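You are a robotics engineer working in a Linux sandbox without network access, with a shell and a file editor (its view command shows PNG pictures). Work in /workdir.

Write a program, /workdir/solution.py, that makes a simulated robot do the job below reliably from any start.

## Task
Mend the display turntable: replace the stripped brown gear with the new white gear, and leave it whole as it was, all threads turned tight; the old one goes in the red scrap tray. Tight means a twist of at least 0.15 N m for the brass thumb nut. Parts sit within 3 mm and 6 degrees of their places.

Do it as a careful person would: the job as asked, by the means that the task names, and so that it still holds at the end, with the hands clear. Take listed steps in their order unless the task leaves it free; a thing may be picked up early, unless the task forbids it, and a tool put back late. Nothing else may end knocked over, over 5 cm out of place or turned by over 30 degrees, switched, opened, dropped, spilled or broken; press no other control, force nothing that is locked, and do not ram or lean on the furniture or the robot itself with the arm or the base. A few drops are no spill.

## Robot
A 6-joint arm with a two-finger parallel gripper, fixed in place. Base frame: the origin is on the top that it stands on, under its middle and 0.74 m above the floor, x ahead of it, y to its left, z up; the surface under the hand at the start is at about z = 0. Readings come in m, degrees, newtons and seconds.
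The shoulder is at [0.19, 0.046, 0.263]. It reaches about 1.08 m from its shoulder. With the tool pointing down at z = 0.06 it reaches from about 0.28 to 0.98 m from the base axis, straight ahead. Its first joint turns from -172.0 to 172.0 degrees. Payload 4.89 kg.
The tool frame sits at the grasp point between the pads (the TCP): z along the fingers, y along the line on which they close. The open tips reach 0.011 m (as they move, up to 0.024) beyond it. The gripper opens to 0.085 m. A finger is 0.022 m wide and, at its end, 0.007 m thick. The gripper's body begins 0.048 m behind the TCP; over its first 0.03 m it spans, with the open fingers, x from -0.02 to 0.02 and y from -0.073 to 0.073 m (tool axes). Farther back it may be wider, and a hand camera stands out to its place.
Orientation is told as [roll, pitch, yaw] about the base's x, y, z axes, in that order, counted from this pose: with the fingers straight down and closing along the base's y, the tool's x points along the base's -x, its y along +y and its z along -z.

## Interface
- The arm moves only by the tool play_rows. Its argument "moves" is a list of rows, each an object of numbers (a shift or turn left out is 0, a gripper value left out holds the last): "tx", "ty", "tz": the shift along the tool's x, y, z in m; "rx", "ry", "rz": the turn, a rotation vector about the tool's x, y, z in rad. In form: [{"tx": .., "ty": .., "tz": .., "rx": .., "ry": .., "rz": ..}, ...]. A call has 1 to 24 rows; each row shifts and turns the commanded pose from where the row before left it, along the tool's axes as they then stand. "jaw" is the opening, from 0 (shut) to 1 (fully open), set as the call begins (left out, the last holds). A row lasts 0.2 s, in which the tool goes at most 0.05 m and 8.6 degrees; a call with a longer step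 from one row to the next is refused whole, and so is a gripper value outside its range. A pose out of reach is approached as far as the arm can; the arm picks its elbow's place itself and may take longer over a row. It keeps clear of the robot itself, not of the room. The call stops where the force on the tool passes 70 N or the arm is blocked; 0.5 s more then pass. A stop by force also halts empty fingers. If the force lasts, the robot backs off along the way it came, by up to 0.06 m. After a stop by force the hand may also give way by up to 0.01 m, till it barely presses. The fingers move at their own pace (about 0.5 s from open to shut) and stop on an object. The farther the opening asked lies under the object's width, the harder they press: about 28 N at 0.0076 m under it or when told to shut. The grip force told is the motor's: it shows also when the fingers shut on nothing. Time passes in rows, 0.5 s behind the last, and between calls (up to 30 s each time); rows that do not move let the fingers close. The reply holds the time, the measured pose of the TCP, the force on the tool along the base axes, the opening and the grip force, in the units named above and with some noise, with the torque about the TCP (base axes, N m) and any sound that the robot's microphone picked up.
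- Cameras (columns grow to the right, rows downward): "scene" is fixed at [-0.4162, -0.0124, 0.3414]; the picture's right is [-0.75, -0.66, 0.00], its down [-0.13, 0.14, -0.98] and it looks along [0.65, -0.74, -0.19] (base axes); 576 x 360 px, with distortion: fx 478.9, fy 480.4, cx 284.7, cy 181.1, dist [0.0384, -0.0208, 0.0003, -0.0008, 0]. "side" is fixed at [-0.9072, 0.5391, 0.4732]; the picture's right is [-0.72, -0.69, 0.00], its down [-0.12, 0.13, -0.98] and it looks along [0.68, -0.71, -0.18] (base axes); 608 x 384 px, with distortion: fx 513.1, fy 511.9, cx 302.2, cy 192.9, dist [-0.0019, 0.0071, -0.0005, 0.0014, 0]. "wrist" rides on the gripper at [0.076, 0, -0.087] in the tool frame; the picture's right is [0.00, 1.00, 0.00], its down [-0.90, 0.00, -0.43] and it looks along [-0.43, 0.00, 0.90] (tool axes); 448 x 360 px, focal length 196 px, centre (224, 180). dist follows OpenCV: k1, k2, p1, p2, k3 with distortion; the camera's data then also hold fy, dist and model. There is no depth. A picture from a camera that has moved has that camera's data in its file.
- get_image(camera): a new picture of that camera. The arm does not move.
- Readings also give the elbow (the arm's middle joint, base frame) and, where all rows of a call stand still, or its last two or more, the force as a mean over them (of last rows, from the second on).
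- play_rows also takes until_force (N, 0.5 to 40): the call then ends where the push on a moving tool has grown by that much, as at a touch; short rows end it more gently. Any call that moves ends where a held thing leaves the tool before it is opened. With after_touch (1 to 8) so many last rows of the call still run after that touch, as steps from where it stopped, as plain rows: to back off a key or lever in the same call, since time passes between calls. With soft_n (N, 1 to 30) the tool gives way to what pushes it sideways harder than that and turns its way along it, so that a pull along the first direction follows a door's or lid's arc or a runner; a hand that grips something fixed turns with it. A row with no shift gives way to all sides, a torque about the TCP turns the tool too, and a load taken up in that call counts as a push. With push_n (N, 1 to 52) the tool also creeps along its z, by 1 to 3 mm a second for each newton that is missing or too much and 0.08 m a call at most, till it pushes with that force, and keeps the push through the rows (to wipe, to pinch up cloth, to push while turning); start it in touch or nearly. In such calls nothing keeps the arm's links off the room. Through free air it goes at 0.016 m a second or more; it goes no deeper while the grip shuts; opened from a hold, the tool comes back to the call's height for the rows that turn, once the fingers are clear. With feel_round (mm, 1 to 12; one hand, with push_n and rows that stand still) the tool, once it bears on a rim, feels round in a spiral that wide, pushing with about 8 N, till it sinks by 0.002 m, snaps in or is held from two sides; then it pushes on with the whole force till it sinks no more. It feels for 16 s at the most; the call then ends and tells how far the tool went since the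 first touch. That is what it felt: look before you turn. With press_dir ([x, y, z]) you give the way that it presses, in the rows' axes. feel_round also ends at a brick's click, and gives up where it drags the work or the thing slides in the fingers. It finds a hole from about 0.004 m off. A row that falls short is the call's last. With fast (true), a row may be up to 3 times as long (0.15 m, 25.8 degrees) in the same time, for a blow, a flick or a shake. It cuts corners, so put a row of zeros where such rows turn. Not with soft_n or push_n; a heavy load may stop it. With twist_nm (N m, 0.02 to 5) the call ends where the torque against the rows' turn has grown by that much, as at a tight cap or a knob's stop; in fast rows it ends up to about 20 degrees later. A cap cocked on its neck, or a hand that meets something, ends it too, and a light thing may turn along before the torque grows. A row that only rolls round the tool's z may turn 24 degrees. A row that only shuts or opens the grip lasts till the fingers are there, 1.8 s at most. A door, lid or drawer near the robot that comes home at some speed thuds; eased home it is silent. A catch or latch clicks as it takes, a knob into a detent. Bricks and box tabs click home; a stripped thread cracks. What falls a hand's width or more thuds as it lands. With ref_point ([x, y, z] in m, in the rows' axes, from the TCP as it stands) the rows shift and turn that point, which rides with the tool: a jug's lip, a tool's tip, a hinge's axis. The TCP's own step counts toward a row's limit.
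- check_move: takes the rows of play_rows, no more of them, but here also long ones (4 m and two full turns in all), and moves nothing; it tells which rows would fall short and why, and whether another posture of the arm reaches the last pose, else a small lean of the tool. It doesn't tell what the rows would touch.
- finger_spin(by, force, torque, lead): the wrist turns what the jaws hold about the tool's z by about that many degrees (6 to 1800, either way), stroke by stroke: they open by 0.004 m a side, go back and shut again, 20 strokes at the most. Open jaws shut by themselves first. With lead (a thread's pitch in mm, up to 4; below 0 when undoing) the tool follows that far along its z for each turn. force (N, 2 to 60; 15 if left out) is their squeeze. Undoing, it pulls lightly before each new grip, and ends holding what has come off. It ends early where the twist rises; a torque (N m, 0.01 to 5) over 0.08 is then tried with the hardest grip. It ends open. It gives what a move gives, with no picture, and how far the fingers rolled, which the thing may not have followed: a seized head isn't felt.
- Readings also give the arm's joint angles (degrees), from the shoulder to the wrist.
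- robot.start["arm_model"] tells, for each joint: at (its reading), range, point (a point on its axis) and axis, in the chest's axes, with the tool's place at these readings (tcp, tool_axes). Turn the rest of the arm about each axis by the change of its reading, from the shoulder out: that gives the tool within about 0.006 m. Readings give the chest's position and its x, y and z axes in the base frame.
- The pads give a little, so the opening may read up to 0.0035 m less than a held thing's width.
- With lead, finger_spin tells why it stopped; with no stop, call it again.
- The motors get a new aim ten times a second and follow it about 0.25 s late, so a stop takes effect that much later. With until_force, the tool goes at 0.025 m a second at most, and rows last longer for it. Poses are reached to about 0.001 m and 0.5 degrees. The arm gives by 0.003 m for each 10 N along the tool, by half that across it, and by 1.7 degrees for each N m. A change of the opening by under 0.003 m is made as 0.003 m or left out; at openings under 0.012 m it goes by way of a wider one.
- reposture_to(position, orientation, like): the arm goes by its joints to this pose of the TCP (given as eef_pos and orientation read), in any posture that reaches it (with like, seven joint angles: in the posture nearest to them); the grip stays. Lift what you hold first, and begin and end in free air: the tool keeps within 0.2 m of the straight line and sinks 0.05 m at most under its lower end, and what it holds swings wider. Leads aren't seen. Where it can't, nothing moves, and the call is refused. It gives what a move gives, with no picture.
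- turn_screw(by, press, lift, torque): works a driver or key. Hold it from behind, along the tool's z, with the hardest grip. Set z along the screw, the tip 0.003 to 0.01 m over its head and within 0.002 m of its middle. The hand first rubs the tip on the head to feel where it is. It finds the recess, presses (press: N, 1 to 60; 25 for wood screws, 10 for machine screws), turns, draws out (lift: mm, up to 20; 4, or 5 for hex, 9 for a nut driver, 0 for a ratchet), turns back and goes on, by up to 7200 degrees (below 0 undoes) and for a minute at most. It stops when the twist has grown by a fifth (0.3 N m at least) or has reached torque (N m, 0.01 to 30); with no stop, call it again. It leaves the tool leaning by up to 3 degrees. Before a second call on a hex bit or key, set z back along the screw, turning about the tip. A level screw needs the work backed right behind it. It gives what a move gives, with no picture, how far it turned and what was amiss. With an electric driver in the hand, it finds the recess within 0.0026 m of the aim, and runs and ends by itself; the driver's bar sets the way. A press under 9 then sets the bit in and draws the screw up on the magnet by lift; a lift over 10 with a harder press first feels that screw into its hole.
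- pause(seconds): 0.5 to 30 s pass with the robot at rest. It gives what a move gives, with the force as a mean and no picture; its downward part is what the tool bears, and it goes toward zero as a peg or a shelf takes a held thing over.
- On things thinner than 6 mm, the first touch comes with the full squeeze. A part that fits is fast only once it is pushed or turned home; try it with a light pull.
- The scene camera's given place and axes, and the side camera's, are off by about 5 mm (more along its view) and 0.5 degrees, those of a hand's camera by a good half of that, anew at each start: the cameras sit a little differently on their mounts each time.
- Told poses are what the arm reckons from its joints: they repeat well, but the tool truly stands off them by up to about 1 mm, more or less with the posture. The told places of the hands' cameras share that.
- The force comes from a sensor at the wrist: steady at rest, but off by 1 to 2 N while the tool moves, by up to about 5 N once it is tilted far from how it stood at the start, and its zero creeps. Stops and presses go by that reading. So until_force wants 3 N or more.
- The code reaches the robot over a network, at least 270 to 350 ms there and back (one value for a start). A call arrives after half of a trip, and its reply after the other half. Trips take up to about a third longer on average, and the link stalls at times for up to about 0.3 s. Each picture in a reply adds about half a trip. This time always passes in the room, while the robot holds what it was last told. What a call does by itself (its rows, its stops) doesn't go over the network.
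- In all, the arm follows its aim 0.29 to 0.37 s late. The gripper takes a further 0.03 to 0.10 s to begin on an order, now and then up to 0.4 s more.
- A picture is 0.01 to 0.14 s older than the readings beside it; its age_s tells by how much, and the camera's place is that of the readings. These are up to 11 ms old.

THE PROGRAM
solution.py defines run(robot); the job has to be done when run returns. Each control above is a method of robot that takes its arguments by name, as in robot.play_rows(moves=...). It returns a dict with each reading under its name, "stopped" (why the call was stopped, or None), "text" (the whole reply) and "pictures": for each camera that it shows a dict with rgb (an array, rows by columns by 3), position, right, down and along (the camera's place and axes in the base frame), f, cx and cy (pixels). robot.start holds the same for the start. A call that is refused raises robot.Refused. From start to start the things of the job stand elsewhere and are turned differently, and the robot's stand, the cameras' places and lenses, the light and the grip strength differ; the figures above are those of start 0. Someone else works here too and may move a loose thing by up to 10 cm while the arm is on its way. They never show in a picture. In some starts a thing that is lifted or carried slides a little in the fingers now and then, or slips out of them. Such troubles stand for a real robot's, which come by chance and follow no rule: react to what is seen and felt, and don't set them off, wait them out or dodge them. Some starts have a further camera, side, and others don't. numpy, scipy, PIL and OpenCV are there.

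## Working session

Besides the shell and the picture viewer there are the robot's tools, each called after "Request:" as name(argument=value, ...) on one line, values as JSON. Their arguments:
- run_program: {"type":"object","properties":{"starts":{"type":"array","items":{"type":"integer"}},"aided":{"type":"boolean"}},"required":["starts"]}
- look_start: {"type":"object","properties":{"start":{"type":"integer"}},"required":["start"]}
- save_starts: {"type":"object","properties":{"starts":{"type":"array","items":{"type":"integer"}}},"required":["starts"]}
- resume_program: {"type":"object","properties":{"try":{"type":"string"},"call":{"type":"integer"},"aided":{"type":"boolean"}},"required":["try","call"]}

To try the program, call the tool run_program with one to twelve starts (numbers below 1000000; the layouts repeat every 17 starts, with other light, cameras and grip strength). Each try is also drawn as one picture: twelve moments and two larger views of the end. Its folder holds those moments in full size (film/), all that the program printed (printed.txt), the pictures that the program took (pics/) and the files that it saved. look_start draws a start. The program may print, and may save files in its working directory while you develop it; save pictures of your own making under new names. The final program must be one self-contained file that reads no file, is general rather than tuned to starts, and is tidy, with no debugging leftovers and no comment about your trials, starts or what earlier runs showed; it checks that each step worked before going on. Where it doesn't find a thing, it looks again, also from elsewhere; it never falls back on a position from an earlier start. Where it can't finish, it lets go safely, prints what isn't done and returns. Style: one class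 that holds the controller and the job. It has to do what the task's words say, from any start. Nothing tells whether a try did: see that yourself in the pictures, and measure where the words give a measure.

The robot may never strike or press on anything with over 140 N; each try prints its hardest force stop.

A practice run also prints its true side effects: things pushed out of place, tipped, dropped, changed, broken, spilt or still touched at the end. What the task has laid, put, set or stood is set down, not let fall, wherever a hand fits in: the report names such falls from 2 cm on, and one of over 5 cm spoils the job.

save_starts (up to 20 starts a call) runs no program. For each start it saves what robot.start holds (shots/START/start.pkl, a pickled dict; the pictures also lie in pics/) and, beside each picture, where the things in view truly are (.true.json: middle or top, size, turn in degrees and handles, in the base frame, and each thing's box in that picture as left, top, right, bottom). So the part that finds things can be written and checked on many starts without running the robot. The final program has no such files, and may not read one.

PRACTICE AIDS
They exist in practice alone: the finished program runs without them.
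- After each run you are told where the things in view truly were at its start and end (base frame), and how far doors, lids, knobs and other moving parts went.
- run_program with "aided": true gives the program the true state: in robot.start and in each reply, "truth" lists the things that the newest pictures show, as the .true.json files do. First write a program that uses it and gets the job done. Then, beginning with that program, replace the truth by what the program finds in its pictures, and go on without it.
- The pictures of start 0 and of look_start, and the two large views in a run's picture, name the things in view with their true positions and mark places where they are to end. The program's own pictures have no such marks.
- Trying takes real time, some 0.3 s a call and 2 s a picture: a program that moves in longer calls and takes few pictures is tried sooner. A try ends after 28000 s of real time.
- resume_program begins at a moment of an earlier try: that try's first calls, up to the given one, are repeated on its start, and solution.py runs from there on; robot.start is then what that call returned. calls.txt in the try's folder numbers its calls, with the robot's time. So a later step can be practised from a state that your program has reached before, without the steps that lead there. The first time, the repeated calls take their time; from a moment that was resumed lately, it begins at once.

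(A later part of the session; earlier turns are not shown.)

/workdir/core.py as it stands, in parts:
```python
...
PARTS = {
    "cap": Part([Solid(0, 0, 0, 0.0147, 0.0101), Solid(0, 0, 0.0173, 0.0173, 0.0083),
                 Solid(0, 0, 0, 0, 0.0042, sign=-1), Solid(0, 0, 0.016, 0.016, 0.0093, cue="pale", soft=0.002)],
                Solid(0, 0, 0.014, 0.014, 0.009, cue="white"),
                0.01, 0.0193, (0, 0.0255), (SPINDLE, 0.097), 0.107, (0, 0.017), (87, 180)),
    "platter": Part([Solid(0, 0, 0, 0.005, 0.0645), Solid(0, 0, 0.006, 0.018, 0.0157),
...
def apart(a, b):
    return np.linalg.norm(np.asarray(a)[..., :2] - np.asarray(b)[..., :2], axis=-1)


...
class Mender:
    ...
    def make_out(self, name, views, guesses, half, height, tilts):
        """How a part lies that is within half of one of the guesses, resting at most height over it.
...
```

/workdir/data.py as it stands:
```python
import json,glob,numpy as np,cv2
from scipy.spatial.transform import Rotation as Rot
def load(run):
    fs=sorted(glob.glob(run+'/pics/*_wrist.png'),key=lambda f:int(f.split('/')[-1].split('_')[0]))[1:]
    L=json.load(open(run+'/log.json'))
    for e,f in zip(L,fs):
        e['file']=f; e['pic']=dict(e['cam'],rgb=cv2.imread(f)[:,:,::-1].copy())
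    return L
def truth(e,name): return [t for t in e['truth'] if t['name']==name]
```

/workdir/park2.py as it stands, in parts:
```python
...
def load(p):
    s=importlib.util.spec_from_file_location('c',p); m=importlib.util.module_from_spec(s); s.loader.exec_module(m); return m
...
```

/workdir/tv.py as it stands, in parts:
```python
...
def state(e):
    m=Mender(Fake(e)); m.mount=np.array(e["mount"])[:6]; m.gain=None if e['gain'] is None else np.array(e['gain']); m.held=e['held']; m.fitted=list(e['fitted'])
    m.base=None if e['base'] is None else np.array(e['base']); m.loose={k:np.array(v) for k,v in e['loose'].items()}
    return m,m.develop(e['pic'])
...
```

```bash
cd /workdir && cat tr.sh; cat t4.py; grep -n -E "make_out|look #|= \[\(array|!!!|> (trace|seize|retrieve)" runs/037_start190/trace.txt | awk -F: '{split($2,a," "); if (a[1]>870 && a[1]<1310) print}' | cut -c1-330 | head -120
```

```text
#!/bin/sh
# tr.sh run t0 t1 [width]
awk -v a=$2 -v b=$3 '$1>=a && $1<=b' runs/$(echo $1 | sed 's/s/_start/')/trace.txt | grep -v "> spots\|> check_hold" | sed "s/array//g; s/  */ /g; s/\[[\"']stopped.*//; s/the force on the tool changed.*/TOUCH/; s/until_force/uf/; s/'//g" | cut -c1-${4:-130}
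from tv import *
import sys
ims=[]
for a in sys.argv[1:]:
    r,idx=a.split(':'); L=load('runs/'+r.replace('s','_start'))
    for i in idx.split(','):
        im=L[int(i)]['pic']['rgb'].copy(); cv2.putText(im,a.split(':')[0]+'#'+i,(5,350),0,.7,(255,255,0),2); ims.append(im)
sheet(ims,4 if len(ims)>6 else 3)
722:  878.5  > retrieve near nut
723:  878.5   > trace near nut
726:  881.8    look #73 leads/trace/retrieve
728:  881.8     = [(array([ 0.334, -0.633,  0.   ,  0.   ]), 0.76), (array([ 0.103, -0.696,  0.   ,  0.   ]), 0.43), (array([ 0.357, -0.554,  0.   ,  0.   ]), 0.41)]
733:  893.3    look #74 views_round/trace/retrieve
735:  897.2    look #75 views_round/trace/retrieve
737:  901.1    look #76 views_round/trace/retrieve
738:  901.1    make_out near nut 1 [ 0.357 -0.554  0.     0.   ] (0.008, 0.006, (45, 90, 180)) q -0.01 [ 0.3573 -0.5456  0.0016] tilt 41 TRUE []
743:  913.7    look #77 lookout/leads/trace
745:  913.7     = [(array([ 0.326, -0.632,  0.   ,  0.   ]), 0.35), (array([ 0.157, -0.696,  0.   ,  0.   ]), 0.33)]
747:  917.8    look #78 lookout/leads/trace
749:  917.8     = [(array([ 0.333, -0.633,  0.   ,  0.   ]), 0.68), (array([ 0.143, -0.707,  0.   ,  0.   ]), 0.4), (array([ 0.356, -0.553,  0.   ,  0.   ]), 0.37)]
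751:  921.9    look #79 lookout/leads/trace
753:  921.9     = [(array([ 0.332, -0.634,  0.   ,  0.   ]), 0.79), (array([ 0.133, -0.693,  0.   ,  0.   ]), 0.28)]
757:  931.0    look #80 lookout/lookouts/leads/trace
759:  931.0     = [(array([ 0.326, -0.633,  0.   ,  0.   ]), 0.33), (array([ 0.155, -0.697,  0.   ,  0.   ]), 0.32)]
761:  935.1    look #81 lookout/lookouts/leads/trace
763:  935.1     = [(array([ 0.333, -0.633,  0.   ,  0.   ]), 0.68), (array([ 0.144, -0.707,  0.   ,  0.   ]), 0.41), (array([ 0.356, -0.554,  0.   ,  0.   ]), 0.36)]
765:  939.1    look #82 lookout/lookouts/leads/trace
767:  939.1     = [(array([ 0.333, -0.634,  0.   ,  0.   ]), 0.78), (array([ 0.133, -0.693,  0.   ,  0.   ]), 0.27), (array([ 0.302, -0.934,  0.   ,  0.   ]), 0.22)]
773:  950.4    look #83 views_round/trace/retrieve
775:  952.1    look #84 views_round/trace/retrieve
778:  955.4    look #85 views_round/trace/retrieve
779:  955.4    make_out near nut 1 [ 0.302 -0.934  0.     0.   ] (0.008, 0.006, (45, 90, 180)) q 0.05 [ 0.2934 -0.9308  0.0086] tilt 41 TRUE []
782:  963.8    look #86 lookout/lookouts/leads/trace
786:  967.8    look #87 lookout/lookouts/leads/trace
788:  967.8     = [(array([ 0.166, -0.702,  0.   ,  0.   ]), 0.34), (array([ 0.332, -0.633,  0.   ,  0.   ]), 0.31), (array([ 0.309, -0.881,  0.   ,  0.   ]), 0.2)]
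794:  979.1    look #88 views_round/trace/retrieve
796:  981.0    look #89 views_round/trace/retrieve
799:  987.9    look #90 views_round/trace/retrieve
800:  987.9    make_out near nut 1 [ 0.309 -0.881  0.     0.   ] (0.008, 0.006, (45, 90, 180)) q 0.01 [ 0.3006 -0.8809  0.0132] tilt 85 TRUE []
804:  996.7    look #91 lookout/lookouts/leads/trace
810: 1007.3    look #92 lookout/lookouts/leads/trace
812: 1007.3     = [(array([ 0.332, -0.633,  0.   ,  0.   ]), 0.76), (array([ 0.132, -0.697,  0.   ,  0.   ]), 0.35), (array([ 0.355, -0.554,  0.   ,  0.   ]), 0.28), (array([ 0.309, -0.882,  0.   ,  0.   ]), 0.21)]
814: 1012.3    look #93 lookout/lookouts/leads/trace
816: 1012.3     = [(array([ 0.335, -0.632,  0.   ,  0.   ]), 0.67), (array([ 0.355, -0.553,  0.   ,  0.   ]), 0.49), (array([ 0.124, -0.709,  0.   ,  0.   ]), 0.38)]
821: 1020.7    look #94 views_round/trace/retrieve
823: 1024.6    look #95 views_round/trace/retrieve
825: 1028.5    look #96 views_round/trace/retrieve
826: 1028.5    make_out nothing
830: 1036.7    look #97 lookout/lookouts/leads/trace
832: 1036.7     = [(array([ 0.335, -0.636,  0.   ,  0.   ]), 0.84), (array([ 0.312, -0.882,  0.   ,  0.   ]), 0.22), (array([ 0.386, -0.574,  0.   ,  0.   ]), 0.2)]
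838: 1049.2    look #98 views_round/trace/retrieve
840: 1053.1    look #99 views_round/trace/retrieve
842: 1057.1    look #100 views_round/trace/retrieve
843: 1057.1    make_out nothing
848: 1069.0    look #101 lookout/lookouts/leads/trace
850: 1069.0     = [(array([ 0.161, -0.716,  0.   ,  0.   ]), 0.31), (array([ 0.327, -0.631,  0.   ,  0.   ]), 0.25), (array([ 0.289, -0.397,  0.   ,  0.   ]), 0.22)]
852: 1073.1    look #102 lookout/lookouts/leads/trace
854: 1073.1     = [(array([ 0.331, -0.632,  0.   ,  0.   ]), 0.55), (array([ 0.356, -0.555,  0.   ,  0.   ]), 0.3), (array([ 0.287, -0.393,  0.   ,  0.   ]), 0.21), (array([ 0.482, -0.422,  0.   ,  0.   ]), 0.2)]
856: 1077.2    look #103 lookout/lookouts/leads/trace
858: 1077.2     = [(array([ 0.137, -0.715,  0.   ,  0.   ]), 0.4), (array([ 0.286, -0.396,  0.   ,  0.   ]), 0.22)]
864: 1089.6    look #104 views_round/trace/retrieve
866: 1093.5    look #105 views_round/trace/retrieve
868: 1097.4    look #106 views_round/trace/retrieve
869: 1097.4    make_out nothing
872: 1101.7   > seize near nut [ 0.2934 -0.9308  0.0086] [[ 0.7827  0.1982  0.59  ]
875: 1101.7    !!! the near nut lies out of reach
879: 1106.4  > retrieve near nut
880: 1106.4   > trace near nut
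883: 1111.0    look #107 leads/trace/retrieve
887: 1115.2    look #108 lookout/leads/trace
889: 1115.2     = [(array([ 0.155, -0.697,  0.   ,  0.   ]), 0.24), (array([ 0.299, -0.933,  0.   ,  0.   ]), 0.21), (array([ 0.319, -0.633,  0.   ,  0.   ]), 0.21)]
891: 1119.4    look #109 lookout/leads/trace
893: 1119.4     = [(array([ 0.333, -0.633,  0.   ,  0.   ]), 0.68), (array([ 0.358, -0.554,  0.   ,  0.   ]), 0.38), (array([ 0.143, -0.708,  0.   ,  0.   ]), 0.38)]
895: 1123.5    look #110 lookout/leads/trace
897: 1123.5     = [(array([ 0.332, -0.634,  0.   ,  0.   ]), 0.8), (array([ 0.132, -0.693,  0.   ,  0.   ]), 0.3), (array([ 0.302, -0.934,  0.   ,  0.   ]), 0.21)]
901: 1132.4    look #111 lookout/lookouts/leads/trace
903: 1132.4     = [(array([ 0.36 , -0.551,  0.   ,  0.   ]), 0.34), (array([ 0.155, -0.694,  0.   ,  0.   ]), 0.31), (array([ 0.327, -0.633,  0.   ,  0.   ]), 0.27), (array([ 0.475, -0.423,  0.   ,  0.   ]), 0.24)]
908: 1143.3    look #112 views_round/trace/retrieve
910: 1147.2    look #113 views_round/trace/retrieve
912: 1151.1    look #114 views_round/trace/retrieve
913: 1151.1    make_out near nut 1 [ 0.36  -0.551  0.     0.   ] (0.008, 0.006, (45, 90, 180)) q -0.01 [ 0.3569 -0.5547 -0.0025] tilt 0 TRUE []
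917: 1160.0    look #115 lookout/lookouts/leads/trace
919: 1160.0     = [(array([ 0.331, -0.634,  0.   ,  0.   ]), 0.67), (array([ 0.144, -0.708,  0.   ,  0.   ]), 0.4), (array([ 0.357, -0.554,  0.   ,  0.   ]), 0.38)]
921: 1164.0    look #116 lookout/lookouts/leads/trace
923: 1164.0     = [(array([ 0.333, -0.635,  0.   ,  0.   ]), 0.78), (array([ 0.133, -0.694,  0.   ,  0.   ]), 0.26), (array([ 0.3  , -0.932,  0.   ,  0.   ]), 0.22)]
929: 1175.3    look #117 views_round/trace/retrieve
931: 1177.1    look #118 views_round/trace/retrieve
934: 1180.5    look #119 views_round/trace/retrieve
935: 1180.5    make_out near nut 1 [ 0.3   -0.932  0.     0.   ] (0.008, 0.006, (45, 90, 180)) q -0.00 [ 0.3053 -0.9347  0.017 ] tilt 95 TRUE []
938: 1188.5    look #120 lookout/lookouts/leads/trace
940: 1188.5     = [(array([ 0.283, -0.302,  0.   ,  0.   ]), 0.23)]
942: 1192.5    look #121 lookout/lookouts/leads/trace
944: 1192.5     = [(array([ 0.165, -0.701,  0.   ,  0.   ]), 0.34), (array([ 0.308, -0.88 ,  0.   ,  0.   ]), 0.2)]
950: 1203.6    look #122 views_round/trace/retrieve
952: 1205.6    look #123 views_round/trace/retrieve
955: 1212.5    look #124 views_round/trace/retrieve
956: 1212.5    make_out nothing
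960: 1221.0    look #125 lookout/lookouts/leads/trace
966: 1230.7    look #126 lookout/lookouts/leads/trace
968: 1230.7     = [(array([ 0.333, -0.634,  0.   ,  0.   ]), 0.68), (array([ 0.356, -0.552,  0.   ,  0.   ]), 0.5), (array([ 0.133, -0.698,  0.   ,  0.   ]), 0.32)]
970: 1234.8    look #127 lookout/lookouts/leads/trace
972: 1234.8     = [(array([ 0.334, -0.634,  0.   ,  0.   ]), 0.72), (array([ 0.357, -0.555,  0.   ,  0.   ]), 0.44), (array([ 0.124, -0.711,  0.   ,  0.   ]), 0.37)]
977: 1243.3    look #128 views_round/trace/retrieve
979: 1247.2    look #129 views_round/trace/retrieve
981: 1251.1    look #130 views_round/trace/retrieve
982: 1251.1    make_out nothing
986: 1259.5    look #131 lookout/lookouts/leads/trace
988: 1259.5     = [(array([ 0.334, -0.634,  0.   ,  0.   ]), 0.69), (array([ 0.355, -0.554,  0.   ,  0.   ]), 0.3), (array([ 0.111, -0.703,  0.   ,  0.   ]), 0.29)]
991: 1266.8    look #132 lookout/lookouts/leads/trace
993: 1266.8     = [(array([ 0.329, -0.632,  0.   ,  0.   ]), 0.43), (array([ 0.16 , -0.716,  0.   ,  0.   ]), 0.42), (array([ 0.288, -0.396,  0.   ,  0.   ]), 0.21), (array([ 0.359, -0.555,  0.   ,  0.   ]), 0.21)]
995: 1270.9    look #133 lookout/lookouts/leads/trace
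997: 1270.9     = [(array([ 0.332, -0.632,  0.   ,  0.   ]), 0.59), (array([ 0.357, -0.555,  0.   ,  0.   ]), 0.37), (array([ 0.286, -0.393,  0.   ,  0.   ]), 0.21)]
999: 1275.0    look #134 lookout/lookouts/leads/trace
1001: 1275.0     = [(array([ 0.14 , -0.714,  0.   ,  0.   ]), 0.3), (array([ 0.288, -0.397,  0.   ,  0.   ]), 0.23)]
1007: 1287.4    look #135 views_round/trace/retrieve
1009: 1291.2    look #136 views_round/trace/retrieve
1011: 1295.2    look #137 views_round/trace/retrieve
1012: 1295.2    make_out nothing
1014: 1299.0    !!! the near nut was not found
1018: 1302.4  > retrieve near nut
1019: 1302.4   > trace near nut
1022: 1307.0    look #138 leads/trace/retrieve
```

```bash
cd /workdir && python3 - <<'EOF'
import json,numpy as np
L=json.load(open('runs/037_start190/log.json'))
for i,l in enumerate(L):
    if 20<i<76 or 195<i<215:
        tr={t['name'].split()[-1]+('' if t['centre'][2]<0.03 else '^'):(np.round(t['centre'],3).tolist(),t['tilt']) for t in l['truth'] if 'centre' in t and ('cap' in t['name'] or 'nut' in t['name']) and t['centre'][2]<0.05}
        print(i,round(l['t']),l['tag'][:22],l['held'],'cap',np.round(l['loose'].get('cap',[0]),3)[:3].tolist(),'p',np.round(l['p'],3).tolist(),round(l['o'][2]),tr)
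EOF
```

```text
21 384 views_round/trace/_edg None cap [0.335, -0.64, 0.0] p [0.348, -0.698, 0.07] -78 {'nut': ([0.32, -0.715, 0.007], 0), 'cap': ([0.275, -0.678, 0.009], 0)}
22 388 views_round/trace/_edg None cap [0.335, -0.64, 0.0] p [0.325, -0.642, 0.07] -168 {'nut': ([0.32, -0.715, 0.007], 0), 'cap': ([0.275, -0.678, 0.009], 0)}
23 400 lookout/leads/trace None cap [0.335, -0.64, 0.0] p [0.166, -0.611, 0.37] -3 {'nut': ([0.32, -0.715, 0.007], 0), 'cap': ([0.275, -0.678, 0.009], 0)}
24 407 views_round/trace/_edg None cap [0.335, -0.64, 0.0] p [0.287, -0.678, 0.135] 7 {'nut': ([0.32, -0.715, 0.007], 0), 'cap': ([0.275, -0.678, 0.009], 0)}
25 411 views_round/trace/_edg None cap [0.335, -0.64, 0.0] p [0.284, -0.738, 0.135] -83 {'nut': ([0.32, -0.715, 0.007], 0), 'cap': ([0.275, -0.678, 0.009], 0)}
26 415 views_round/trace/_edg None cap [0.335, -0.64, 0.0] p [0.267, -0.68, 0.135] -173 {'nut': ([0.32, -0.715, 0.007], 0), 'cap': ([0.275, -0.678, 0.009], 0)}
27 463 inspect/find/pick_up None cap [0.003, -0.5, 0.0] p [-0.004, -0.55, 0.155] -117 {'nut': ([0.32, -0.715, 0.007], 0), 'cap': ([-0.08, -0.486, 0.009], 0)}
28 469 inspect/pick_up/attemp None cap [-0.081, -0.486, 0.0] p [0.008, -0.522, 0.155] -139 {'nut': ([0.32, -0.715, 0.007], 0), 'cap': ([-0.08, -0.486, 0.009], 0)}
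29 482 leads/trace/retrieve None cap [-0.081, -0.487, 0.0] p [-0.014, -0.488, 0.168] -162 {'nut': ([0.32, -0.715, 0.007], 0), 'cap': ([-0.08, -0.486, 0.009], 0)}
30 490 lookout/leads/trace None cap [-0.081, -0.487, 0.0] p [0.165, -0.611, 0.37] -2 {'nut': ([0.32, -0.715, 0.007], 0), 'cap': ([-0.08, -0.486, 0.009], 0)}
31 494 lookout/leads/trace None cap [-0.081, -0.487, 0.0] p [0.164, -0.611, 0.369] -92 {'nut': ([0.32, -0.715, 0.007], 0), 'cap': ([-0.08, -0.486, 0.009], 0)}
32 502 views_round/trace/retr None cap [-0.081, -0.487, 0.0] p [-0.026, -0.512, 0.201] -45 {'nut': ([0.32, -0.715, 0.007], 0), 'cap': ([-0.08, -0.486, 0.009], 0)}
33 504 views_round/trace/retr None cap [-0.081, -0.487, 0.0] p [-0.026, -0.512, 0.201] -45 {'nut': ([0.32, -0.715, 0.007], 0), 'cap': ([-0.08, -0.486, 0.009], 0)}
34 506 views_round/trace/retr None cap [-0.081, -0.487, 0.0] p [-0.026, -0.512, 0.201] -45 {'nut': ([0.32, -0.715, 0.007], 0), 'cap': ([-0.08, -0.486, 0.009], 0)}
35 540 leads/trace/retrieve None cap [-0.08, -0.485, 0.008] p [-0.064, -0.484, 0.073] -179 {'nut': ([0.32, -0.715, 0.007], 0), 'cap': ([-0.094, -0.495, 0.009], 0)}
36 550 lookout/leads/trace None cap [-0.08, -0.485, 0.008] p [0.165, -0.612, 0.37] -2 {'nut': ([0.32, -0.715, 0.007], 0), 'cap': ([-0.094, -0.495, 0.009], 0)}
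37 554 lookout/leads/trace None cap [-0.08, -0.485, 0.008] p [0.165, -0.612, 0.369] -92 {'nut': ([0.32, -0.715, 0.007], 0), 'cap': ([-0.094, -0.495, 0.009], 0)}
38 558 lookout/leads/trace None cap [-0.08, -0.485, 0.008] p [0.165, -0.612, 0.37] 177 {'nut': ([0.32, -0.715, 0.007], 0), 'cap': ([-0.094, -0.495, 0.009], 0)}
39 567 lookout/lookouts/leads None cap [-0.08, -0.485, 0.008] p [0.165, -0.612, 0.369] -2 {'nut': ([0.32, -0.715, 0.007], 0), 'cap': ([-0.094, -0.495, 0.009], 0)}
40 576 views_round/trace/retr None cap [-0.08, -0.485, 0.008] p [0.334, -0.194, 0.136] 28 {'nut': ([0.32, -0.715, 0.007], 0), 'cap': ([-0.094, -0.495, 0.009], 0)}
41 580 views_round/trace/retr None cap [-0.08, -0.485, 0.008] p [0.354, -0.251, 0.136] -61 {'nut': ([0.32, -0.715, 0.007], 0), 'cap': ([-0.094, -0.495, 0.009], 0)}
42 584 views_round/trace/retr None cap [-0.08, -0.485, 0.008] p [0.316, -0.204, 0.136] -151 {'nut': ([0.32, -0.715, 0.007], 0), 'cap': ([-0.094, -0.495, 0.009], 0)}
43 592 lookout/lookouts/leads None cap [-0.08, -0.485, 0.008] p [0.165, -0.611, 0.369] -93 {'nut': ([0.32, -0.715, 0.007], 0), 'cap': ([-0.094, -0.495, 0.009], 0)}
44 601 views_round/trace/retr None cap [-0.08, -0.485, 0.008] p [0.256, -0.413, 0.135] 8 {'nut': ([0.32, -0.715, 0.007], 0), 'cap': ([-0.094, -0.495, 0.009], 0)}
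45 605 views_round/trace/retr None cap [-0.08, -0.485, 0.008] p [0.255, -0.474, 0.135] -83 {'nut': ([0.32, -0.715, 0.007], 0), 'cap': ([-0.094, -0.495, 0.009], 0)}
46 609 views_round/trace/retr None cap [-0.08, -0.485, 0.008] p [0.237, -0.416, 0.135] -172 {'nut': ([0.32, -0.715, 0.007], 0), 'cap': ([-0.094, -0.495, 0.009], 0)}
47 623 views_round/trace/retr None cap [-0.08, -0.485, 0.008] p [-0.01, -0.475, 0.155] -66 {'nut': ([0.32, -0.715, 0.007], 0), 'cap': ([-0.094, -0.495, 0.009], 0)}
48 624 views_round/trace/retr None cap [-0.08, -0.485, 0.008] p [-0.01, -0.475, 0.155] -66 {'nut': ([0.32, -0.715, 0.007], 0), 'cap': ([-0.094, -0.495, 0.009], 0)}
49 627 views_round/trace/retr None cap [-0.08, -0.485, 0.008] p [-0.01, -0.475, 0.155] -67 {'nut': ([0.32, -0.715, 0.007], 0), 'cap': ([-0.094, -0.495, 0.009], 0)}
50 658 free_spot/park/put_awa cap cap [-0.093, -0.494, 0.002] p [0.108, -0.879, 0.155] -48 {'nut': ([0.32, -0.715, 0.007], 0)}
51 677 leads/trace/retrieve None cap [0.11, -0.88, 0.0] p [0.109, -0.88, 0.2] -95 {'nut': ([0.32, -0.715, 0.007], 0), 'cap': ([0.119, -0.891, 0.009], 0)}
52 686 views_round/trace/retr None cap [0.11, -0.88, 0.0] p [0.315, -0.877, 0.134] 8 {'nut': ([0.32, -0.715, 0.007], 0), 'cap': ([0.119, -0.891, 0.009], 0)}
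53 688 views_round/trace/retr None cap [0.11, -0.88, 0.0] p [0.314, -0.885, 0.134] -8 {'nut': ([0.32, -0.715, 0.007], 0), 'cap': ([0.119, -0.891, 0.009], 0)}
54 695 views_round/trace/retr None cap [0.11, -0.88, 0.0] p [0.296, -0.88, 0.134] -172 {'nut': ([0.32, -0.715, 0.007], 0), 'cap': ([0.119, -0.891, 0.009], 0)}
55 711 views_round/trace/retr None cap [0.11, -0.88, 0.0] p [0.29, -0.891, 0.15] -57 {'nut': ([0.32, -0.715, 0.007], 0), 'cap': ([0.119, -0.891, 0.009], 0)}
56 712 views_round/trace/retr None cap [0.11, -0.88, 0.0] p [0.29, -0.892, 0.15] -58 {'nut': ([0.32, -0.715, 0.007], 0), 'cap': ([0.119, -0.891, 0.009], 0)}
57 714 views_round/trace/retr None cap [0.11, -0.88, 0.0] p [0.289, -0.894, 0.148] -69 {'nut': ([0.32, -0.715, 0.007], 0), 'cap': ([0.119, -0.891, 0.009], 0)}
58 746 leads/trace/retrieve None cap [0.306, -0.943, 0.007] p [0.295, -0.88, 0.179] -75 {'nut': ([0.32, -0.715, 0.007], 0), 'cap': ([0.119, -0.891, 0.009], 0)}
59 754 views_round/trace/retr None cap [0.306, -0.943, 0.007] p [0.32, -0.88, 0.134] 8 {'nut': ([0.32, -0.715, 0.007], 0), 'cap': ([0.119, -0.891, 0.009], 0)}
60 756 views_round/trace/retr None cap [0.306, -0.943, 0.007] p [0.319, -0.883, 0.135] 0 {'nut': ([0.32, -0.715, 0.007], 0), 'cap': ([0.119, -0.891, 0.009], 0)}
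61 763 views_round/trace/retr None cap [0.306, -0.943, 0.007] p [0.3, -0.883, 0.135] -172 {'nut': ([0.32, -0.715, 0.007], 0), 'cap': ([0.119, -0.891, 0.009], 0)}
62 780 views_round/trace/retr None cap [0.306, -0.943, 0.007] p [0.129, -0.891, 0.135] -5 {'nut': ([0.32, -0.715, 0.007], 0), 'cap': ([0.119, -0.891, 0.009], 0)}
63 783 views_round/trace/retr None cap [0.306, -0.943, 0.007] p [0.122, -0.918, 0.135] -50 {'nut': ([0.32, -0.715, 0.007], 0), 'cap': ([0.119, -0.891, 0.009], 0)}
64 789 views_round/trace/retr None cap [0.306, -0.943, 0.007] p [0.11, -0.89, 0.135] 176 {'nut': ([0.32, -0.715, 0.007], 0), 'cap': ([0.119, -0.891, 0.009], 0)}
65 798 inspect/find/pick_up None cap [0.12, -0.89, 0.0] p [0.097, -0.917, 0.155] -137 {'nut': ([0.32, -0.715, 0.007], 0), 'cap': ([0.119, -0.891, 0.009], 0)}
66 804 lookout/lookouts/guess None cap [0.12, -0.89, 0.0] p [0.165, -0.611, 0.37] -2 {'nut': ([0.32, -0.715, 0.007], 0), 'cap': ([0.119, -0.891, 0.009], 0)}
67 809 inspect/find/pick_up None cap [0.12, -0.89, 0.0] p [0.273, -0.886, 0.185] -89 {'nut': ([0.32, -0.715, 0.007], 0), 'cap': ([0.119, -0.891, 0.009], 0)}
68 813 inspect/pick_up/attemp None cap [0.311, -0.879, 0.0] p [0.276, -0.889, 0.175] -90 {'nut': ([0.32, -0.715, 0.007], 0), 'cap': ([0.119, -0.891, 0.009], 0)}
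69 819 inspect/pick_up/attemp None cap [0.311, -0.879, 0.0] p [0.182, -0.913, 0.148] -99 {'nut': ([0.32, -0.715, 0.007], 0), 'cap': ([0.119, -0.891, 0.009], 0)}
70 835 free_spot/park/_edge cap cap [0.12, -0.89, 0.0] p [0.334, -0.639, 0.155] -104 {'nut': ([0.32, -0.715, 0.007], 0)}
71 853 inspect/find/pick_up None cap [0.335, -0.64, 0.0] p [0.305, -0.773, 0.155] -104 {'nut': ([0.32, -0.715, 0.007], 0), 'cap': ([0.335, -0.642, 0.009], 0)}
72 859 inspect/pick_up/attemp None cap [0.335, -0.64, 0.0] p [0.306, -0.773, 0.1] -104 {'nut': ([0.32, -0.715, 0.007], 0), 'cap': ([0.335, -0.642, 0.009], 0)}
73 882 leads/trace/retrieve None cap [0.335, -0.64, 0.0] p [0.319, -0.712, 0.201] -80 {'nut': ([0.334, -0.635, 0.007], 180), 'cap': ([0.355, -0.554, 0.009], 0)}
74 893 views_round/trace/retr None cap [0.335, -0.64, 0.0] p [0.366, -0.551, 0.069] 16 {'nut': ([0.334, -0.635, 0.007], 180), 'cap': ([0.355, -0.554, 0.009], 0)}
75 897 views_round/trace/retr None cap [0.335, -0.64, 0.0] p [0.373, -0.612, 0.07] -74 {'nut': ([0.334, -0.635, 0.007], 180), 'cap': ([0.355, -0.554, 0.009], 0)}
196 1678 views_round/trace/retr None cap [0.335, -0.64, 0.0] p [0.134, -0.71, 0.135] -5 {'nut': ([0.334, -0.635, 0.007], 180), 'cap': ([0.355, -0.554, 0.009], 0)}
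197 1682 views_round/trace/retr None cap [0.335, -0.64, 0.0] p [0.118, -0.769, 0.135] -95 {'nut': ([0.334, -0.635, 0.007], 180), 'cap': ([0.355, -0.554, 0.009], 0)}
198 1686 views_round/trace/retr None cap [0.335, -0.64, 0.0] p [0.114, -0.708, 0.136] 175 {'nut': ([0.334, -0.635, 0.007], 180), 'cap': ([0.355, -0.554, 0.009], 0)}
199 1694 lookout/lookouts/leads None cap [0.335, -0.64, 0.0] p [0.31, -0.572, 0.37] -169 {'nut': ([0.334, -0.635, 0.007], 180), 'cap': ([0.355, -0.554, 0.009], 0)}
200 1702 lookout/lookouts/leads None cap [0.335, -0.64, 0.0] p [0.126, -0.466, 0.37] -8 {'nut': ([0.334, -0.635, 0.007], 180), 'cap': ([0.355, -0.554, 0.009], 0)}
201 1706 lookout/lookouts/leads None cap [0.335, -0.64, 0.0] p [0.126, -0.466, 0.37] -98 {'nut': ([0.334, -0.635, 0.007], 180), 'cap': ([0.355, -0.554, 0.009], 0)}
202 1710 lookout/lookouts/leads None cap [0.335, -0.64, 0.0] p [0.126, -0.466, 0.37] 172 {'nut': ([0.334, -0.635, 0.007], 180), 'cap': ([0.355, -0.554, 0.009], 0)}
203 1716 inspect/find/pick_up None cap [0.335, -0.64, 0.0] p [0.02, -0.848, 0.155] -104 {'nut': ([0.334, -0.635, 0.007], 180), 'cap': ([0.355, -0.554, 0.009], 0)}
204 1722 inspect/pick_up/attemp None cap [0.335, -0.64, 0.0] p [0.021, -0.849, 0.1] -104 {'nut': ([0.334, -0.635, 0.007], 180), 'cap': ([0.355, -0.554, 0.009], 0)}
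205 1754 inspect/find/pick_up None cap [0.335, -0.64, 0.0] p [0.058, -0.633, 0.155] -104 {'nut': ([0.334, -0.635, 0.007], 180), 'cap': ([0.355, -0.554, 0.009], 0)}
206 1760 inspect/pick_up/attemp None cap [0.335, -0.64, 0.0] p [-0.021, -0.637, 0.101] -104 {'nut': ([0.334, -0.635, 0.007], 180), 'cap': ([0.355, -0.554, 0.009], 0)}
207 1775 leads/trace/retrieve None cap [0.335, -0.64, 0.0] p [0.032, -0.578, 0.2] -106 {'nut': ([0.334, -0.635, 0.007], 180), 'cap': ([0.355, -0.554, 0.009], 0)}
208 1779 lookout/leads/trace None cap [0.335, -0.64, 0.0] p [0.165, -0.61, 0.37] -2 {'nut': ([0.334, -0.635, 0.007], 180), 'cap': ([0.355, -0.554, 0.009], 0)}
209 1783 lookout/leads/trace None cap [0.335, -0.64, 0.0] p [0.165, -0.61, 0.37] -92 {'nut': ([0.334, -0.635, 0.007], 180), 'cap': ([0.355, -0.554, 0.009], 0)}
210 1787 lookout/leads/trace None cap [0.335, -0.64, 0.0] p [0.165, -0.61, 0.37] 178 {'nut': ([0.334, -0.635, 0.007], 180), 'cap': ([0.355, -0.554, 0.009], 0)}
211 1796 lookout/lookouts/leads None cap [0.335, -0.64, 0.0] p [0.165, -0.61, 0.37] -2 {'nut': ([0.334, -0.635, 0.007], 180), 'cap': ([0.355, -0.554, 0.009], 0)}
212 1800 lookout/lookouts/leads None cap [0.335, -0.64, 0.0] p [0.165, -0.61, 0.37] -92 {'nut': ([0.334, -0.635, 0.007], 180), 'cap': ([0.355, -0.554, 0.009], 0)}
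213 1806 views_round/trace/retr None cap [0.335, -0.64, 0.0] p [0.03, -0.583, 0.155] -17 {'nut': ([0.334, -0.635, 0.007], 180), 'cap': ([0.355, -0.554, 0.009], 0)}
214 1810 views_round/trace/retr None cap [0.335, -0.64, 0.0] p [0.003, -0.638, 0.155] -107 {'nut': ([0.334, -0.635, 0.007], 180), 'cap': ([0.355, -0.554, 0.009], 0)}
```

```bash
cd /workdir && python3 t4.py 037s190:51,55,65,67,29,32 && ./tr.sh 037s190 670 680 260 && ./tr.sh 037s190 795 815 260 | grep -v "^ *[0-9.]* \. "
```

```text
 670.4 . 1 {jaw: 0.372} 0.1086 -0.8801 0.0295 | 0.0 -34.9 -47.7 F 0.1 1.6 -1.0 Mz -0.08 op 0.0312 
 671.6 . 1 {} 0.1084 -0.8806 0.0691 | 0.0 -34.9 -47.7 F 0.1 1.0 -2.0 Mz -0.06 op 0.0312 
 671.6 > trace cap
 673.0 . 1 {jaw: 0.0} 0.1083 -0.8802 0.0697 | 0.0 -34.9 -47.7 F 0.1 1.5 -2.0 Mz -0.08 op 0.0 
 674.7 . 3 {} 0.1113 -0.8528 0.1543 | 0.0 -34.9 -47.7 F -0.3 1.1 -1.3 Mz -0.04 op 0.0 
 677.3 . 8 {} 0.1094 -0.8796 0.1999 | -0.1 -0.2 -95.2 F 0.1 1.2 -1.5 Mz 0.01 op 0.0 
 677.3 look #51 leads/trace/retrieve
 677.3 = [(([ 0.306, -0.878, 0. , 0. ]), 0.57), (([ 0.293, -0.936, 0. , 0. ]), 0.53), (([ 0.119, -0.891, 0. , 0. ]), 0.45), (([ 0.205, -0.867, 0. , 0. ]), 0.2)]
 679.6 . 1 {jaw: 1.0} 0.109 -0.8794 0.1999 | 0.0 -0.1 -95.1 F -0.1 0.9 -1.4 Mz 0.01 op 0.0852 
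 797.6 look #65 inspect/find/pick_up
 797.6 > recognise cap [ 0.1197 -0.8904 0. 0. ]
 797.6 = [(([ 0.118, -0.892, 0. , 0. ]), 0.36), (([ 0.293, -0.938, 0. , 0. ]), 0.32), (([ 0.202, -0.881, 0. , 0. ]), 0.21)]
 797.6 fit 4 [ 118.7 -891.8 0. 0. ] d [0.7 0.1 0. 0. ] q 0.48 
 797.6 fit 4 [ 118.7 -891.8 0. 0. ] d [-1. -1.3 0. 0. ] q 0.48 
 797.6 fit 4 [ 290.9 -938.6 0. 0. ] d [-2.6 -0.3 0. 0. ] q 0.48 
 797.6 fit 4 [ 201.7 -878.3 0. 0. ] d [-0.3 3.1 0. 0. ] q 0.00 
 804.3 look #66 lookout/lookouts/guesses/find
 804.3 > recognise cap [ 0.1197 -0.8904 0. 0. ]
 804.3 = [(([ 0.307, -0.876, 0. , 0. ]), 0.53), (([ 0.294, -0.935, 0. , 0. ]), 0.49), (([ 0.12 , -0.891, 0. , 0. ]), 0.43), (([ 0.422, -0.024, 0. , 0. ]), 0.41), (([ 0.42, -0.05, 0. , 0. ]), 0.38), (([ 0.402, -0.132, 0. , 0. ]), 0.35)]
 804.3 fit 4 [ 306.3 -875.3 0. 0. ] d [-0.4 0.6 0. 0. ] q 0.93 
 804.3 fit 4 [ 292.8 -934.7 0. 0. ] d [-1.1 0.2 0. 0. ] q 0.59 
 804.3 fit 4 [ 119.3 -890.5 0. 0. ] d [-0.2 0.9 0. 0. ] q 0.63 
 804.3 fit 4 [ 119.3 -890.5 0. 0. ] d [-0.4 -0. 0. 0. ] q 0.63 
 804.3 fit 4 [421.2 -31.3 4. 0. ] d [-1. -6.8 0. 0. ] q 0.36 
 804.3 fit 4 [419.6 -58.4 4. 0. ] d [ 0. -8.3 0. 0. ] q 0.37 
 804.3 fit 4 [ 412.8 -134.2 4. 0. ] d [11.2 -2. 0. 0. ] q 0.00 
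 804.3 = [ 0.3063 -0.8753 0. 0. ]
 808.9 look #67 inspect/find/pick_up
 808.9 > recognise cap [ 0.3063 -0.8753 0. 0. ]
 808.9 = [(([ 0.31 , -0.881, 0. , 0. ]), 0.63), (([ 0.299, -0.934, 0. , 0. ]), 0.54), (([ 0.119, -0.891, 0. , 0. ]), 0.48), (([ 0.304, -0.908, 0. , 0. ]), 0.38), (([ 0.553, -0.851, 0. , 0. ]), 0.23), (([-0.092, -1.036, 0. , 0. ]), 0.21)]
 808.9 fit 4 [ 310.5 -878.7 0. 0. ] d [0.4 1.8 0. 0. ] q 0.70 
 808.9 fit 4 [ 310.5 -878.7 0. 0. ] d [ 4.2 -3.4 0. 0. ] q 0.70 
 808.9 fit 4 [ 297. -935.8 0. 0. ] d [-2.4 -1.8 0. 0. ] q 0.41 
 808.9 fit 4 [ 119.8 -890.4 0. 0. ] d [0.7 0.8 0. 0. ] q 0.93 
 808.9 fit 4 [ 303.2 -907.7 0. 0. ] d [-0.8 0.3 0. 0. ] q 0.56 
 808.9 fit 4 [ 554.6 -848.1 0. 0. ] d [1.7 3.4 0. 0. ] q 0.00 
 808.9 fit 4 [ -94. -1041.2 0. 0. ] d [-2.3 -4.9 0. 0. ] q 0.00 
 808.9 = [ 0.3105 -0.8787 0. 0. ]
 808.9 = [ 0.3105 -0.8787 0. 0. ]
 812.9 look #68 inspect/pick_up/attempt
 812.9 > recognise cap [ 0.3105 -0.8787 0. 0. ]
 812.9 = [(([ 0.31, -0.88, 0. , 0. ]), 0.62), (([ 0.12 , -0.891, 0. , 0. ]), 0.54), (([ 0.298, -0.936, 0. , 0. ]), 0.52), (([ 0.304, -0.909, 0. , 0. ]), 0.39), (([-0.087, -1.048, 0. , 0. ]), 0.23), (([ 0.54 , -0.849, 0. , 0. ]), 0.22)]
 812.9 fit 4 [ 310.2 -879.4 0. 0. ] d [-0.1 0.8 0. 0. ] q 0.52 
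 812.9 fit 4 [ 310.2 -879.3 0. 0. ] d [-0.3 -0.7 0. 0. ] q 0.52 
 812.9 fit 4 [ 120.1 -890.4 0. 0. ] d [0.2 0.2 0. 0. ] q 1.00 
 812.9 fit 4 [ 296.4 -937.1 0. 0. ] d [-1.9 -1.5 0. 0. ] q 0.44 
 812.9 fit 4 [ 303.5 -907.3 0. 0. ] d [-0.9 1.3 0. 0. ] q 0.56 
 812.9 fit 4 [ -91.9 -1044.3 0. 0. ] d [-4.8 3.9 0. 0. ] q 0.62 
 812.9 fit 4 [ 541. -845.4 0. 0. ] d [1.1 3.3 0. 0. ] q 0.00 
 812.9 = [ 0.1201 -0.8904 0. 0. ]
```

View /workdir/tmp/m.png

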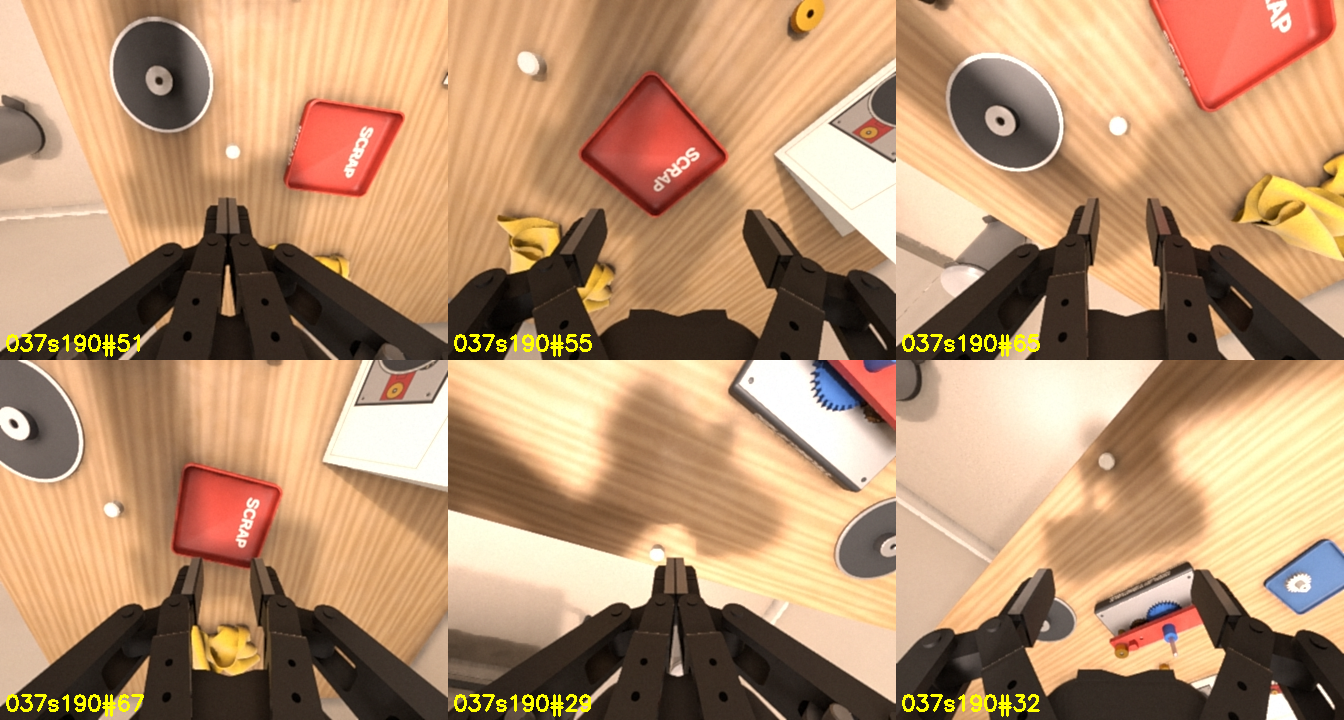

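```bash
cd /workdir && cat tv.py | head -40; cat > t30.py <<'EOF'
from tv import *
import glob,collections
res=collections.defaultdict(list)
NAME={'brass thumb nut':'near nut','white spindle cap':'cap','new white gear':'white gear','stripped brown gear':'brown gear','turntable platter':'platter'}
for d in sorted(glob.glob('runs/037_start*'))+sorted(glob.glob('runs/019_start*'))[:4]:
    L=load(d); idx=[i for i,l in enumerate(L) if l['tag'].startswith('views_round')]; cnt=collections.Counter()
    for k in range(0,len(idx)-2,3):
        es=[L[i] for i in idx[k:k+3]]
        if not es[0]['truth']: continue
        mid=(np.array(es[0]['p'])+es[2]['p'])/2
        ts=[t for t in es[0]['truth'] if t['name'] in NAME and apart(t['centre'],mid)<0.02 and t['centre'][2]<0.025]
        if not ts: continue
        true=NAME[ts[0]['name']]; cnt[true]+=1
        if cnt[true]>2: continue
        vs=[]
        for e in es: m,v=state(e); vs.append(v)
        m.loose={}
        for name in ('near nut','cap','white gear','brown gear'):
            if name==true: continue
            q,f,R=m.make_out(name,vs,[np.array([*ts[0]['centre'][:2],0,0])],0.008,0.006,PARTS[name].tilts)
            res[name,true].append(round(float(q),2))
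for k in sorted(res): print('model',k[0],'on',k[1],res[k])
EOF
timeout 560 python3 t30.py
```

```text
from data import *
import core
from core import *
np.set_printoptions(precision=2,suppress=True,linewidth=200)
U=np.array([1000,1000,1000,1])
class Fake:
    def __init__(s,e): s.start={'eef_pos':e['p'],'orientation':e['o'],'opening':e['w'],'joint angles':e['j'],'pictures':{}}
def state(e):
    m=Mender(Fake(e)); m.mount=np.array(e["mount"])[:6]; m.gain=None if e['gain'] is None else np.array(e['gain']); m.held=e['held']; m.fitted=list(e['fitted'])
    m.base=None if e['base'] is None else np.array(e['base']); m.loose={k:np.array(v) for k,v in e['loose'].items()}
    return m,m.develop(e['pic'])
def tpose(e,name,k=0):
    t=truth(e,name)[k]; return np.array([*t['centre'][:2],t['foot_top_z'][0],t['yaw']],float)
def overlay(m,v,solids,pose,sc=2,reach=1.5):
    im=v['rgb'].copy(); im[v['free']==0,2]=120
    im=cv2.resize(im,None,fx=sc,fy=sc,interpolation=cv2.INTER_CUBIC)
    if solids:
      for e in m.edges(v,solids,pose,reach):
        u=e[3:5] if e[7]>0 else m.project(v,place(pose,e[:3]))
        cv2.circle(im,tuple(((u+0.5)*sc-0.5).round().astype(int).tolist()),1,(0,255,0) if e[7]>0 else (255,0,255),-1)
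    return im
def crop(m,v,point,half=30,sc=5,im=None):
    u=m.project(v,np.array(point[:3])); im=v['rgb'] if im is None else im
    c=cv2.getRectSubPix(np.ascontiguousarray(im),(2*half,2*half),(float(u[0]),float(u[1])))
    return cv2.resize(c,None,fx=sc,fy=sc,interpolation=cv2.INTER_CUBIC)
def sheet(ims,cols,out='tmp/m.png'):
    ims=list(ims)
    while len(ims)%cols: ims.append(ims[0]*0)
    cv2.imwrite(out,np.vstack([np.hstack(ims[i:i+cols]) for i in range(0,len(ims),cols)])[:,:,::-1])
model brown gear on cap [0.0, 0.0, 0.0, 0.0, 0.0, 0.0, 0.0, 0.0, 0.0, 0.0, 0.0, 0.0, 0.0, 0.0]
model brown gear on near nut [0.02, 0.03, 0.0, 0.0, 0.04, 0.01, 0.03, 0.04, 0.06, 0.0, 0.02, 0.02, 0.04, 0.0]
model brown gear on platter [0.0, 0.0, 0.0, 0.0, 0.0]
model brown gear on white gear [0.0, 0.0, 0.0, 0.0, 0.0, 0.0]
model cap on near nut [0.0, 0.0, 0.0, 0.0, 0.0, 0.0, 0.0, 0.0, 0.0, 0.0, 0.0, 0.0, 0.0, 0.0]
model cap on platter [0.04, 0.03, 0.01, 0.05, 0.02]
model cap on white gear [-0.02, -0.04, -0.07, -0.05, -0.01, 0.04]
model near nut on cap [0.04, 0.02, 0.04, 0.03, 0.02, -0.02, -0.01, -0.01, 0.01, -0.02, 0.1, 0.01, 0.01, 0.02]
model near nut on platter [0.05, 0.06, 0.05, 0.07, 0.05]
model near nut on white gear [-0.03, -0.09, -0.02, -0.03, -0.02, -0.02]
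model white gear on cap [0.03, 0.06, 0.01, 0.02, 0.04, 0.03, 0.02, 0.06, 0.03, 0.05, 0.08, 0.06, 0.0, -0.01]
model white gear on near nut [0.0, 0.0, 0.0, 0.0, 0.0, 0.0, 0.0, 0.0, 0.0, 0.0, 0.0, 0.0, 0.0, 0.0]
model white gear on platter [0.39, 0.38, 0.41, 0.38, 0.34]
```

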